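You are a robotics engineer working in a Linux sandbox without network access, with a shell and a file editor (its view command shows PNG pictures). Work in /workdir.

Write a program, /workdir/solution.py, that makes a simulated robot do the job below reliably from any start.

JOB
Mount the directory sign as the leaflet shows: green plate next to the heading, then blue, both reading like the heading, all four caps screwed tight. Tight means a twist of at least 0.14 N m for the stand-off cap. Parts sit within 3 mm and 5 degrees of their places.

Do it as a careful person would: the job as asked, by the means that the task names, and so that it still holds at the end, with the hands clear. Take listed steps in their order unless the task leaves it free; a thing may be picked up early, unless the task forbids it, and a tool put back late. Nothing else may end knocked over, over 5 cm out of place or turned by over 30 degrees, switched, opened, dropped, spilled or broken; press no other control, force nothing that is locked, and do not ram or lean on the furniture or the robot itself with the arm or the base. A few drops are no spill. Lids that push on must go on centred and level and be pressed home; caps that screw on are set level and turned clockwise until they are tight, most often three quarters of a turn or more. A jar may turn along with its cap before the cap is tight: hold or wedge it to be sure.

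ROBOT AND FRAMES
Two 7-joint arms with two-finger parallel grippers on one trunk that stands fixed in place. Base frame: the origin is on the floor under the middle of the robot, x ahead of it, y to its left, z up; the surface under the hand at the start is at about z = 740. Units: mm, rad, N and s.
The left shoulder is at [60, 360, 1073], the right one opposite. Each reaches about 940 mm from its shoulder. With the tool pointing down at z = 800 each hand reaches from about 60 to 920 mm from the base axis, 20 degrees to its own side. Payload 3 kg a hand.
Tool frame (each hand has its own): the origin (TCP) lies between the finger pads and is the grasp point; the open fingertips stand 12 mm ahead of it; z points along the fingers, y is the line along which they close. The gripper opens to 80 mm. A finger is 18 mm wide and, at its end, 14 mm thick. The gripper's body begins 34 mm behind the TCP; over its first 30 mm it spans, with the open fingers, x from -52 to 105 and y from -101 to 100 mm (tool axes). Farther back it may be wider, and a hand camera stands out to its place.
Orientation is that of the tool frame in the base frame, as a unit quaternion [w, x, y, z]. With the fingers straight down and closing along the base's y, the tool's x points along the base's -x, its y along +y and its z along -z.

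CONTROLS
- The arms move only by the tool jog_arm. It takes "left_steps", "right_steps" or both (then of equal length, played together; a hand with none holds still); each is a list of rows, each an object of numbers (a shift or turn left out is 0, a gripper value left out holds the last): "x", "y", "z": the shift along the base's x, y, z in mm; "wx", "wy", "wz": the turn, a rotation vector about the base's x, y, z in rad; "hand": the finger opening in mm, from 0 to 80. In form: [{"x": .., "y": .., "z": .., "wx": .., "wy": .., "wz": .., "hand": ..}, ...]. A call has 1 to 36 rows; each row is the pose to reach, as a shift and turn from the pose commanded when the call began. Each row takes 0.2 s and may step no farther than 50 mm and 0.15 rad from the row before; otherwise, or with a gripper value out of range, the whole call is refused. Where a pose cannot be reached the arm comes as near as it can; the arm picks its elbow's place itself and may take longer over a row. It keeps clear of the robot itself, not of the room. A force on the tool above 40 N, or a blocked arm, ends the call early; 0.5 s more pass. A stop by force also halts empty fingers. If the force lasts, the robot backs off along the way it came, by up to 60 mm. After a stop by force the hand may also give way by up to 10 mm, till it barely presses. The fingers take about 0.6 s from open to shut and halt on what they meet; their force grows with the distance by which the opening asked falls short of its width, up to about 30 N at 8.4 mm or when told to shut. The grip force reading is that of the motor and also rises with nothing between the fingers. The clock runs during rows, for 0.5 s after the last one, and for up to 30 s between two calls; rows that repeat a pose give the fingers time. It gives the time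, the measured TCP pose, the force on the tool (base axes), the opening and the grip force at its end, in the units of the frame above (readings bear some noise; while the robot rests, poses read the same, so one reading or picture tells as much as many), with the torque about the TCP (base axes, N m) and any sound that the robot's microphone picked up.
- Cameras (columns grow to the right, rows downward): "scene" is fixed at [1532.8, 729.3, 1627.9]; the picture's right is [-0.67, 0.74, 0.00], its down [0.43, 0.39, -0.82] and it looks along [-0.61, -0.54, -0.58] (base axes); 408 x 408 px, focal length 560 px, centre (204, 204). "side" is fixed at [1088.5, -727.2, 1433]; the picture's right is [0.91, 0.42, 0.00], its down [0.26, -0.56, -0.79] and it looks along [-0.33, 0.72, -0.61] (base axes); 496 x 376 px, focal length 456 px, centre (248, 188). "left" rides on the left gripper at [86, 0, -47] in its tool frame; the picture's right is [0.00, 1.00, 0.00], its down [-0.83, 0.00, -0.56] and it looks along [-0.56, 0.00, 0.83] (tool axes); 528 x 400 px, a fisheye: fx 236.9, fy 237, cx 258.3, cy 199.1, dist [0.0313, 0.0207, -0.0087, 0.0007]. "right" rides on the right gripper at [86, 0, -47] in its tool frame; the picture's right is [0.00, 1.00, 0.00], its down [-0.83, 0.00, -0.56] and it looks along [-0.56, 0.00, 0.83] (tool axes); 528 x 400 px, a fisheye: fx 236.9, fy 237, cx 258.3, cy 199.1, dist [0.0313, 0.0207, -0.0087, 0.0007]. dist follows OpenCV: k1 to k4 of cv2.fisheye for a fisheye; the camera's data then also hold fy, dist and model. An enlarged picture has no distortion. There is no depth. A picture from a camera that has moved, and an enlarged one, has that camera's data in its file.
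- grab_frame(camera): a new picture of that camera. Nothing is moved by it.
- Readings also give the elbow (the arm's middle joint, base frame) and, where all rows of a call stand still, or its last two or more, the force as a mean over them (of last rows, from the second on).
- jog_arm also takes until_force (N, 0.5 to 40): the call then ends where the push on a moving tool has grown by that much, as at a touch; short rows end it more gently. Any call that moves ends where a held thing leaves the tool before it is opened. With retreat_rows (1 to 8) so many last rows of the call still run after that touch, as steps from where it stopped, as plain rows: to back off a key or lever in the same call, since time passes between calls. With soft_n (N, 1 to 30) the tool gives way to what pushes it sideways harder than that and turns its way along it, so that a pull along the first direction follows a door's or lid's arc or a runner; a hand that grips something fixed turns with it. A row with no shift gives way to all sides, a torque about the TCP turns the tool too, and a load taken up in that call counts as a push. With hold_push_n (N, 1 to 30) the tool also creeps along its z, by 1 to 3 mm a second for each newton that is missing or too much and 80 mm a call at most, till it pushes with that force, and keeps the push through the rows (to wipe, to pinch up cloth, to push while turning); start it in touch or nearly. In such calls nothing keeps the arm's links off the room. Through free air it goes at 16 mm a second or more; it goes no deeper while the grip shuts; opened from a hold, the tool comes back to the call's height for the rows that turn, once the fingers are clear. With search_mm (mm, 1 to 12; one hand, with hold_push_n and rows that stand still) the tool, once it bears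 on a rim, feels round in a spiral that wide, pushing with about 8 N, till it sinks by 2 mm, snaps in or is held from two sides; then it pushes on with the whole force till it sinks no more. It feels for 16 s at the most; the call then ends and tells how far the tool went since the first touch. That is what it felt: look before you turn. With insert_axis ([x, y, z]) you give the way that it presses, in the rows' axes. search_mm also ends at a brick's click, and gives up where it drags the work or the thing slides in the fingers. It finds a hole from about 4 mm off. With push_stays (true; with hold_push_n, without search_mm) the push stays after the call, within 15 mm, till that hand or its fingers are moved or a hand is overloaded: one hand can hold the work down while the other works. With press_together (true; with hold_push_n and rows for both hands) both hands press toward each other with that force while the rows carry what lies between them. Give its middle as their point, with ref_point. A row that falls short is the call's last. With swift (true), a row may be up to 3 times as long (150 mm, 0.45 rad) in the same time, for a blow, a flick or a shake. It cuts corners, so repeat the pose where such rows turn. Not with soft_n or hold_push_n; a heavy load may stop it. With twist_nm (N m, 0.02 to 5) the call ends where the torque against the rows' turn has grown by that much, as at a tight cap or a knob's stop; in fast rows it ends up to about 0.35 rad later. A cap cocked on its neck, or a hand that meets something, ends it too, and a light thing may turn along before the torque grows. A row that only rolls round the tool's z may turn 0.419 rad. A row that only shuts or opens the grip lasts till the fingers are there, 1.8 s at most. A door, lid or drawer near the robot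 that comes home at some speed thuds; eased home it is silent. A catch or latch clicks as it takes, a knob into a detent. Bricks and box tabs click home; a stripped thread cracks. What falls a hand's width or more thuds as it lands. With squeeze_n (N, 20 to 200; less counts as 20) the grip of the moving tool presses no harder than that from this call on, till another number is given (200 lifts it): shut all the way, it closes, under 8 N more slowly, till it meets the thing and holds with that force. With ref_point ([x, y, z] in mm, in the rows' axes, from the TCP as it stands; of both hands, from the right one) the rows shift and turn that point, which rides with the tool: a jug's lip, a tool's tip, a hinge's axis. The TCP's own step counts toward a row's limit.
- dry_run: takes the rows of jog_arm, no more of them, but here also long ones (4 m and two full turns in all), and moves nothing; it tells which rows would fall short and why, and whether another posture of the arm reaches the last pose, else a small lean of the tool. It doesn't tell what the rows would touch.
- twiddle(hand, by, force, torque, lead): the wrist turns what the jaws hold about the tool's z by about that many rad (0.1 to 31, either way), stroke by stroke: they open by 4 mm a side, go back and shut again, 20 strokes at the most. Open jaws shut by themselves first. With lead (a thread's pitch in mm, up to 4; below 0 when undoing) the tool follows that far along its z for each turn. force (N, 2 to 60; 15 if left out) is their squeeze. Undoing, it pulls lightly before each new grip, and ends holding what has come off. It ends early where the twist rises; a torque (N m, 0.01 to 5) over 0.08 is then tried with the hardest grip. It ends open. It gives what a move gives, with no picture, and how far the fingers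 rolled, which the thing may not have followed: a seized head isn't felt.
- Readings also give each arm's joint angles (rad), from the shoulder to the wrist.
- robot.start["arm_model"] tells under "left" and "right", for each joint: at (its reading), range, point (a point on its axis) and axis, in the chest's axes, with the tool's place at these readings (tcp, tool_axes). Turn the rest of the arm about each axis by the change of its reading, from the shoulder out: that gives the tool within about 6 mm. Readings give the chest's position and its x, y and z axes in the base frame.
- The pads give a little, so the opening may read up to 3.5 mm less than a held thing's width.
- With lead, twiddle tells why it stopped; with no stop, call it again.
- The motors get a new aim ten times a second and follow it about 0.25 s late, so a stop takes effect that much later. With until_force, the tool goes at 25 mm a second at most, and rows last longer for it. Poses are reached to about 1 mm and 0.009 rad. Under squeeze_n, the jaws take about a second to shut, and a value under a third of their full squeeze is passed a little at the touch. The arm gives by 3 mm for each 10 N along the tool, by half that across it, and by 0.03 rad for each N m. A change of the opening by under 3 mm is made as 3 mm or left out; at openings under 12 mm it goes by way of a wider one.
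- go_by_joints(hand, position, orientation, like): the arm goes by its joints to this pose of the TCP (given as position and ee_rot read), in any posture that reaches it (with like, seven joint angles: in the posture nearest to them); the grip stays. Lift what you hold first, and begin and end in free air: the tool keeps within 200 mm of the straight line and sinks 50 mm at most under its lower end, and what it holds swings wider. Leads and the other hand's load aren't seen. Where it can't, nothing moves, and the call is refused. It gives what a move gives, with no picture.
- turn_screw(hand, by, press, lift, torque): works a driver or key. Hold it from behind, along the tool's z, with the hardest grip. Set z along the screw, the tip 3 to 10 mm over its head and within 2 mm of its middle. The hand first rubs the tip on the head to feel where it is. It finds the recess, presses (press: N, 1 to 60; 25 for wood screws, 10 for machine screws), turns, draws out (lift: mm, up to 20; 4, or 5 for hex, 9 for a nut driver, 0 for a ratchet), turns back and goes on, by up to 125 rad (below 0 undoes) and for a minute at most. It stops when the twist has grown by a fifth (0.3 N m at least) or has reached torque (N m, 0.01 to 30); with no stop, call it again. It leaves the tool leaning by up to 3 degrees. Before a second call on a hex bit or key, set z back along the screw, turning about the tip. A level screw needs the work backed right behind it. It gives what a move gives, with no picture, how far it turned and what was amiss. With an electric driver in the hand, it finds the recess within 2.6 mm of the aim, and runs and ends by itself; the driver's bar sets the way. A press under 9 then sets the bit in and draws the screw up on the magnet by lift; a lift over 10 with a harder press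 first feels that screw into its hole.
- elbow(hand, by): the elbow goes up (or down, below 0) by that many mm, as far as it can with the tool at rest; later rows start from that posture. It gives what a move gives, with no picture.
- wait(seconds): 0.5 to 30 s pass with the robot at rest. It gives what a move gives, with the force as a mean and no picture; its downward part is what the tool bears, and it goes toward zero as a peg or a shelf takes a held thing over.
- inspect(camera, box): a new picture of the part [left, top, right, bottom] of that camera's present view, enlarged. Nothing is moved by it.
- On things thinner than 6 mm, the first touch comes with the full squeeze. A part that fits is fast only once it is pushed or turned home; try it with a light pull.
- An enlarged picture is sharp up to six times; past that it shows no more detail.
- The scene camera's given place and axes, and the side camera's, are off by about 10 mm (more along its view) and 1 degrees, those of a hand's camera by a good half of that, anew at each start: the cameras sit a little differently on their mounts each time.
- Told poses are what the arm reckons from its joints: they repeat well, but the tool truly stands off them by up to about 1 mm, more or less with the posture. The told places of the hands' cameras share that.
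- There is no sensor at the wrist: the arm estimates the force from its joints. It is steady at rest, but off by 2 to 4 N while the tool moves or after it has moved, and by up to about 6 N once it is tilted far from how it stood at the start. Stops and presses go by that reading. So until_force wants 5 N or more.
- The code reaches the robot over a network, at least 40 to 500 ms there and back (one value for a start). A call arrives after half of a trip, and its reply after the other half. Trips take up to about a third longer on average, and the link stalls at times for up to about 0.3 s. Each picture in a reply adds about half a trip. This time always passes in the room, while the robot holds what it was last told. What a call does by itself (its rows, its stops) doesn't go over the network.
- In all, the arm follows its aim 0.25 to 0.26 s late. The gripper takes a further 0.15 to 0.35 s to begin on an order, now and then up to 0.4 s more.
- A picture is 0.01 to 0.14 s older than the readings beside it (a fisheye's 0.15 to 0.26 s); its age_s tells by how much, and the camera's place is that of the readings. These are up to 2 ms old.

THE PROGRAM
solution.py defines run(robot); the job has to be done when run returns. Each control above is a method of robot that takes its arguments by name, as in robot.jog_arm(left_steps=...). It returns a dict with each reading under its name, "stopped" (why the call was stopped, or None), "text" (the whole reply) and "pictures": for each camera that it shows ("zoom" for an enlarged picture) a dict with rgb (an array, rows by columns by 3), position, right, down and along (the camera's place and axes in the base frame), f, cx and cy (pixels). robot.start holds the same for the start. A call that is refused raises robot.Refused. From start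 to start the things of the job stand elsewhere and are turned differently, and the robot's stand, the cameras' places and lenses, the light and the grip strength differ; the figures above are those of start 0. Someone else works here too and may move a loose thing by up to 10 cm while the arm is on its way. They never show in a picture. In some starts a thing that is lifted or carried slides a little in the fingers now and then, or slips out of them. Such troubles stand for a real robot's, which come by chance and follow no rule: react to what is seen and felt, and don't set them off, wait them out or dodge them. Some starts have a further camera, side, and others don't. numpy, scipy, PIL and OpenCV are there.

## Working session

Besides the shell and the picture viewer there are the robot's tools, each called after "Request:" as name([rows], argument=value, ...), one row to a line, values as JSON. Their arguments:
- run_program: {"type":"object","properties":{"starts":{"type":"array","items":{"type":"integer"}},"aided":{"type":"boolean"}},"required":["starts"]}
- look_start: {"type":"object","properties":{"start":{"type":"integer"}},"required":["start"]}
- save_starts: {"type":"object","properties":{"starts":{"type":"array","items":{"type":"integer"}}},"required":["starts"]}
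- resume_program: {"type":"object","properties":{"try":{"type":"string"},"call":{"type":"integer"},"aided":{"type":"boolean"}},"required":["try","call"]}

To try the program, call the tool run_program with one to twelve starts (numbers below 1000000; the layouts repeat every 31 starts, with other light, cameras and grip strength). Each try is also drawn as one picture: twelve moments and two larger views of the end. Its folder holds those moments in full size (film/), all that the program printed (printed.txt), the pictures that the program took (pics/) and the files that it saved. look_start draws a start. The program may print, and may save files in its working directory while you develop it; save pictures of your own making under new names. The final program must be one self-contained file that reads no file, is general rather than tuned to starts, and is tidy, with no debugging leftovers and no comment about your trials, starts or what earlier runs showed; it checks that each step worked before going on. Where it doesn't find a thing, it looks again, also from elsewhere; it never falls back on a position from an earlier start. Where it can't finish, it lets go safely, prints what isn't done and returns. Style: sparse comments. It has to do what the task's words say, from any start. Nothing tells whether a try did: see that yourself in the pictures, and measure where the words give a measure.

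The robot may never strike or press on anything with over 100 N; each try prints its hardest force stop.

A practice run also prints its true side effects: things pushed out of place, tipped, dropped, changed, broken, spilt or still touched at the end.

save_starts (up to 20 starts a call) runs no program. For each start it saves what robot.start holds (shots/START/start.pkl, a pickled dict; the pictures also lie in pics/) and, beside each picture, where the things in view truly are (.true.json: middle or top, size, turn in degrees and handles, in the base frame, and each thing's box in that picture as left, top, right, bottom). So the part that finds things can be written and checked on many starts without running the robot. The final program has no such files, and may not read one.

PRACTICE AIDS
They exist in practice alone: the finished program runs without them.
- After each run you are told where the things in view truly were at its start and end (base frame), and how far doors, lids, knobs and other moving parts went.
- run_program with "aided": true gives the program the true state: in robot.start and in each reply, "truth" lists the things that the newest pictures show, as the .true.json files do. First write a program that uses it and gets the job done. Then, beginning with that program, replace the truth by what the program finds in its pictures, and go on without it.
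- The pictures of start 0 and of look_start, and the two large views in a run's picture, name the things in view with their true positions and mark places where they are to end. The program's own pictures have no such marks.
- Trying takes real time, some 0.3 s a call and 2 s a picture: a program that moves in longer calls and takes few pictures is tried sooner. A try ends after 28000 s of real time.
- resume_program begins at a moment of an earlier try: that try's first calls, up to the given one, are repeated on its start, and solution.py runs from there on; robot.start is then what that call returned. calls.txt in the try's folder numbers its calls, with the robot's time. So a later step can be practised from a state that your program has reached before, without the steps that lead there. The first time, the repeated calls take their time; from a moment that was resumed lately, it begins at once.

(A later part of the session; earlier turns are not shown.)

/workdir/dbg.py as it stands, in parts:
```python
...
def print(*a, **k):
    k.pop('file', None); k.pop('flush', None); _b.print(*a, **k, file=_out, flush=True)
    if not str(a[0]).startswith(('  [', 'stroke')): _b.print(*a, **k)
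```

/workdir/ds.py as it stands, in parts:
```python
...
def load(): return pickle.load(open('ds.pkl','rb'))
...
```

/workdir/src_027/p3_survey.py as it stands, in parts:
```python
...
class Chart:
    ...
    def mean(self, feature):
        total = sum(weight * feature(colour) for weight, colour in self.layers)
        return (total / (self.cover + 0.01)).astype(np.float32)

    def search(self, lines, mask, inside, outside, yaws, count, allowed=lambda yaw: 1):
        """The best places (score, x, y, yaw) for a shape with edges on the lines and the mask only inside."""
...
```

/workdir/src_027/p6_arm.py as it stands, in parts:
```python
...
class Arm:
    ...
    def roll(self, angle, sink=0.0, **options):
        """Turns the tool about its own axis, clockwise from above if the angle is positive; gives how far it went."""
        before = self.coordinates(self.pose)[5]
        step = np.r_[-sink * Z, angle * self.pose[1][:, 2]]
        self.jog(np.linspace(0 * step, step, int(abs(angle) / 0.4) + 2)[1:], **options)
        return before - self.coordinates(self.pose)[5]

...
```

View /workdir/v/a.png

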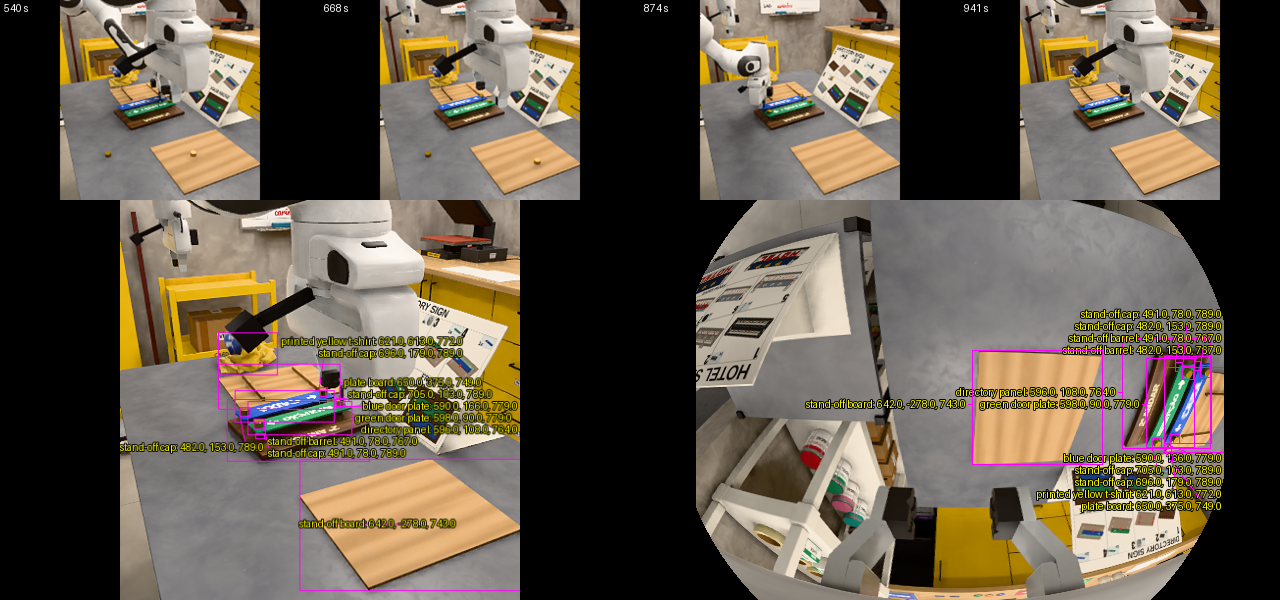

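```bash
cd /workdir && cat > t69.py <<'E'
import pickle,glob,numpy as np
np.set_printoptions(precision=2,suppress=True,linewidth=200)
rows=[];percap=[]
for f in sorted(glob.glob('runs/02[346]_start*/log.pkl')):
    R=pickle.load(open(f,'rb'))['raw']; i=0; tests=[]
    def small(c):
        for h in('left','right'):
            s=c[1].get(h+'_steps')
            if c[0]=='jog_arm' and s and len(s)==1 and 'hand' not in s[0] and abs(abs(s[0]['wz'])-np.pi/30)<.003 and abs(s[0]['z'])<1e-6: return h
    while i<len(R)-13:
        h=small(R[i])
        if h and all(small(c)==h for c in R[i:i+12]):
            op=np.array([c[2][h+'_opening'] for c in R[i:i+12]]); a,b=np.fft.rfft(op.reshape(2,6))[:,1]/3
            T=np.array([c[2][h+'_torque'][2] for c in R[i:i+12]])
            tests.append(((a*b.conjugate()).real>.08**2,T,R[i+5][2][h+'_grip_force'],op)); i+=12
        else: i+=1
    ok=[t for t in tests if t[0]]
    if not ok: continue
    rows.append((f[5:18],len(ok),np.mean([t[2] for t in ok]),np.mean([t[1] for t in ok]))); percap+=[t[1].mean() for t in ok]
    for t in tests:
        if not t[0]: percap.append(np.nan); rows[-1]+=(round(t[1].mean(),2),)
for r in sorted(rows,key=lambda r:r[2]): print(r[0],r[1],f'grip {r[2]:.1f} meanTz {r[3]:.3f}',*r[4:])
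p=np.array(percap); p=p[~np.isnan(p)]; print(len(p),np.quantile(p,[0,.05,.25,.5,.75,.95,1]))
E
python3 t69.py | cut -c1-100; sed -n 1,12p x_tight.py | cut -c1-160
```

```text
026_start152/ 4 grip 22.9 meanTz 0.117
024_start118/ 4 grip 23.1 meanTz 0.205
024_start122/ 4 grip 23.9 meanTz -0.018
026_start135/ 4 grip 23.9 meanTz 0.127
024_start114/ 4 grip 23.9 meanTz 0.009
026_start131/ 4 grip 24.0 meanTz 0.086
026_start129/ 4 grip 24.0 meanTz 0.120
023_start111/ 4 grip 24.8 meanTz 0.107
023_start106/ 4 grip 24.9 meanTz 0.071
024_start113/ 4 grip 25.0 meanTz 0.147
026_start121/ 4 grip 25.3 meanTz 0.243
024_start120/ 4 grip 26.7 meanTz 0.091
026_start139/ 4 grip 26.8 meanTz 0.031
026_start136/ 4 grip 26.9 meanTz 0.176
024_start123/ 4 grip 27.0 meanTz 0.181
024_start119/ 4 grip 27.0 meanTz 0.142 0.13
023_start101/ 4 grip 28.0 meanTz 0.137
023_start110/ 4 grip 28.0 meanTz 0.066
023_start95/l 4 grip 28.8 meanTz 0.220
024_start117/ 4 grip 30.9 meanTz 0.212
023_start94/l 4 grip 31.0 meanTz 0.085
023_start102/ 4 grip 31.3 meanTz 0.135
026_start140/ 4 grip 31.4 meanTz 0.079
023_start93/l 4 grip 32.1 meanTz 0.188
026_start138/ 4 grip 32.3 meanTz 0.156
026_start148/ 4 grip 33.0 meanTz 0.099
026_start134/ 4 grip 33.1 meanTz 0.034
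023_start97/l 4 grip 33.2 meanTz 0.059
024_start116/ 4 grip 33.5 meanTz 0.199
024_start115/ 4 grip 33.8 meanTz 0.208
026_start130/ 4 grip 34.0 meanTz 0.225
024_start112/ 4 grip 34.9 meanTz 0.188
023_start96/l 4 grip 36.1 meanTz 0.187
132 [-0.06 -0.02  0.06  0.13  0.19  0.28  0.33]
class _End(Exception): pass
_t0 = Job.tighten
def _cap(arm):
    return min((t for t in _S['truth'] if t['name'] == 'stand-off cap'), key=lambda t: apart(t['centre'], arm.pose[0]))['yaw']
def _tighten(self, index):
    _t0(self, index)
    arm = self.active; yaws = turning_range(arm, index); rec = []
    start = self.world.stud(index, PLATE_TOP + GRIP_HEIGHT), tool_axes(yaws[-1] - 1.2)
    arm.glide(shifted(start, 20 * Z)); arm.lower(start)
    def note(tag): rec.append((tag, np.degrees(arm.coordinates(arm.pose)[5]), _cap(arm), float(arm.reading('torque')[2]), arm.opening, float(arm.reading('grip_f
    for rep in range(4):
        arm.glide((start[0], tool_axes(yaws[-1] - 1.2 + 0.13 * rep))); note('open'); arm.grip(22); note('shut')
```

```bash
cd /workdir && cat > t70.py <<'E'
import pickle,glob,numpy as np
np.set_printoptions(precision=3,suppress=True,linewidth=200)
rows=[];prof=[]
for f in sorted(glob.glob('runs/02[346]_start*/log.pkl')):
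    R=pickle.load(open(f,'rb'))['raw']; i=0; tests=[]
    def small(c):
        for h in('left','right'):
            s=c[1].get(h+'_steps')
            if c[0]=='jog_arm' and s and len(s)==1 and 'hand' not in s[0] and abs(abs(s[0]['wz'])-np.pi/30)<.003 and abs(s[0]['z'])<1e-6: return h
    while i<len(R)-13:
        h=small(R[i])
        if h and all(small(c)==h for c in R[i:i+12]):
            op=np.array([c[2][h+'_opening'] for c in R[i:i+12]]); a,b=np.fft.rfft(op.reshape(2,6))[:,1]/3
            T=np.array([c[2][h+'_torque'][2] for c in R[i:i+12]]); p=np.array(R[i][2][h+'_position'])
            base=[c[2][h+'_torque'][2] for c in R[max(i-45,0):i+15] if h+'_opening' in c[2] and c[2][h+'_opening']>26 and np.linalg.norm(np.array(c[2][h+'_position'])-p)<30]
            if (a*b.conjugate()).real>.08**2:
                tests.append((T-np.mean(base),R[i+5][2][h+'_grip_force']))
                k=int(round(-np.angle(a+b)/(2*np.pi)*6))%6; prof.append((np.roll((T-np.mean(base)).reshape(2,6).mean(0),-k),tests[-1][1]))
            i+=12
        else: i+=1
    if tests: rows.append((np.mean([t[1] for t in tests]),np.mean([t[0] for t in tests])))
rows=np.array(sorted(rows)); print(rows.T)
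for lo,hi in((22,25),(25,30),(30,37)):
    P=np.array([p for p,g in prof if lo<=g<hi]); print(lo,hi,len(P),'over one flat:',P.mean(0),'+-',(P.std(0)/len(P)**.5).mean().round(3))
E
python3 t70.py | cut -c1-220
```

```text
[[22.875 23.075 23.875 23.9   23.95  24.    24.025 24.8   24.925 25.025 25.325 26.7   26.85  26.925 27.    27.025 27.975 28.    28.8   30.95  31.    31.275 31.35  32.1   32.325 33.    33.125 33.2
  33.475 33.8   34.    34.875 36.1  ]
 [ 0.118  0.077  0.067  0.08   0.103  0.097  0.097  0.097  0.086  0.085  0.118  0.068  0.143  0.138  0.119  0.171  0.118  0.108  0.141  0.15   0.147  0.133  0.153  0.156  0.139  0.144  0.066  0.128
   0.142  0.179  0.198  0.13   0.182]]
22 25 34 over one flat: [0.079 0.052 0.024 0.094 0.156 0.131] +- 0.011
25 30 43 over one flat: [0.12  0.055 0.043 0.147 0.211 0.152] +- 0.01
30 37 55 over one flat: [0.146 0.097 0.041 0.17  0.23  0.192] +- 0.009
```

```bash
cd /workdir && cat > t71.py <<'E'
import re,glob,numpy as np
rows=[]
for f in sorted(glob.glob('runs/0[12][0-9]_start*/trace.txt')):
    if not 18<=int(f[5:8])<=22: continue
    y0=None; out=[]
    for l in open(f):
        m=re.search(r'find_held \[\d+\] cap .* yaw (\S+)',l)
        if m and m[1]!='None': y0=float(m[1])
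        m=re.search(r'slips_round True .* g (\S+) err \[.*?\] tilt \S+ yaw (\S+)',l)
        if m and y0 is not None: out.append((float(m[1]),(y0-float(m[2])+180)%360-180)); y0=None
    if out: rows.append((np.mean([o[0] for o in out]),[round(o[1]) for o in out],f[5:17]))
for r in sorted(rows): print(f'{r[0]:.1f}',r[1],r[2])
E
python3 t71.py | head -40; grep -h "stroke\|slips_round" runs/022_start81/trace.txt | head -14 | cut -c1-190
```

```text
21.0 [8, 9, 8, 10] 019_start6/t
21.2 [8, 9, 7, 7] 022_start85/
23.0 [10, 8] 021_start17/
23.8 [8, 8, 7] 022_start80/
24.0 [10, 10, 10, 9] 018_start9/t
24.9 [12, 10, 9, 10] 019_start5/t
25.0 [10, 10, 8, 9] 019_start22/
25.7 [8, 9, 8, 5] 020_start7/t
25.8 [9, 8, 9, 9] 022_start75/
28.9 [12, 13, 12, 12] 021_start12/
29.2 [14, 12, 13, 11] 020_start11/
30.7 [12, 12, 11, 11] 019_start10/
31.0 [9, 13, 12] 022_start82/
31.5 [13, 11, 14, 12] 020_start16/
31.5 [11, 11, 10, 10] 022_start89/
31.7 [11, 11, 12, 11] 022_start92/
31.9 [12, 8, 8, 10] 022_start88/
31.9 [9, 12, 13, 11] 018_start28/
32.1 [10, 13, 14, 12] 022_start81/
32.3 [12, 12, 13, 12] 019_start21/
33.0 [15, 9] 018_start24/
35.8 [12, 12, 12, 12] 021_start15/
36.1 [11, 14, 13, 11] 018_start25/
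36.8 [42, 12, 13, 13] 021_start14/
  [191 t351] stroke 4.50 -> 4.51 err [0.3 0.  8.2] tilt 0 yaw 143.0
  [196 t362] stroke 4.50 -> 4.50 err [-1.1  0.4  8.5] tilt 0 yaw -116.0
  [201 t372] stroke 4.50 -> 4.51 err [-0.8  0.3  7.2] tilt 0 yaw -15.0
  [206 t381] stroke 4.50 -> 1.03 err [-0.4  0.   8.6] tilt 0 yaw -74.0
  [211 t386] stroke 4.50 -> 0.65 err [ 0.3 -0.8  8.3] tilt 0 yaw -111.0
  [216 t393] stroke 4.50 -> 2.61 err [ 0.3 -0.1  8.3] tilt 0 yaw 105.0
  [221 t400] stroke 4.50 -> 0.04 err [-0.6 -0.5  7.6] tilt 0 yaw 105.0
  [226 t405] stroke 4.50 -> 0.07 err [-0.3 -0.5  7.9] tilt 0 yaw 105.0
  [242 t419] slips_round True [33.2, 20.8, 21.1, 21.1, 21.1, 20.8, 20.8, 20.8, 21.1, 21.1, 21.1, 20.8, 20.8, 20.8] g 32.0 err [-0.3  0.3  8. ] tilt 0 yaw 104.0 err [-0.32  0.18 -7.2 ] tilt 0
  [266 t463] stroke 4.50 -> 4.50 err [0.2 0.2 8.2] tilt 0 yaw -63.0
  [271 t473] stroke 4.50 -> 4.50 err [0.3 0.  7.9] tilt 0 yaw 39.0
  [276 t482] stroke 4.50 -> 2.13 err [-0.2  0.4  8.3] tilt 0 yaw -83.0
  [281 t491] stroke 4.50 -> 4.51 err [-0.6  0.2  8.6] tilt 0 yaw 20.0
  [286 t500] stroke 4.50 -> 2.10 err [ 0.4 -0.6  8.1] tilt 0 yaw -88.0
```

```bash
cd /workdir && md5sum solution.py && wc -l solution.py && python3 -c "import ast;ast.parse(open('solution.py').read());print('parses')" && echo '--- imports' && grep -nE '^\s*(import|from) ' solution.py && echo '--- file access / aids / leftovers' && grep -nE "open\(|pickle|imwrite|imread|\.save\(|np\.load|truth|DEBUG|debug|TODO" solution.py; echo '--- comments'; grep -nE '#' solution.py | head -60
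```

```text
22cd3448560f23c1086e29e911f7bf40  solution.py
1998 solution.py
parses
--- imports
5:from contextlib import suppress
6:from dataclasses import dataclass
7:from itertools import groupby, product
9:import cv2
10:import numpy as np
11:from scipy.optimize import least_squares
12:from scipy.spatial.transform import Rotation
--- file access / aids / leftovers
--- comments
190:# ---------------------------------------------------------------- pictures and edge fitting
274:# An outline is an array of rows [point, tangent, weight]; hidden edges have the weight 0.
413:# ---------------------------------------------------------------- finding things on the table
645:# ---------------------------------------------------------------- measuring from close by
685:    # Gleams and shadows run alongside the true edges and may have caught the fit.
816:# ---------------------------------------------------------------- what is known of the table
981:# ---------------------------------------------------------------- the arms
1051:    # Geometry
1145:    # Moving
1153:        # Rows count from the commanded pose, round which the measured one scatters.
1226:    # Looking
1250:# ---------------------------------------------------------------- planning
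1360:        # A part that will still lie is best righted next if it lies across the arm's reach.
1464:    # A row of the search holds the centre, the turn, the effort so far, and the first pull's stud and shift.
1511:# ---------------------------------------------------------------- the job
1555:    # Finding
1622:            # From the side, a cap's ends look alike, and a lying barrel is much like a strip or a standing cap.
1670:    # Handling
1835:            # A cap is carried along its plate, so that it cannot fall into the gaps beside it.
1855:    # The steps of the leaflet
1910:            # The twist reading is rough: early stops only hint that the cap may be home.
1925:    # Trying and trying again
1964:        # The nearest studs are capped last: till then the panel can be moved by them.
```

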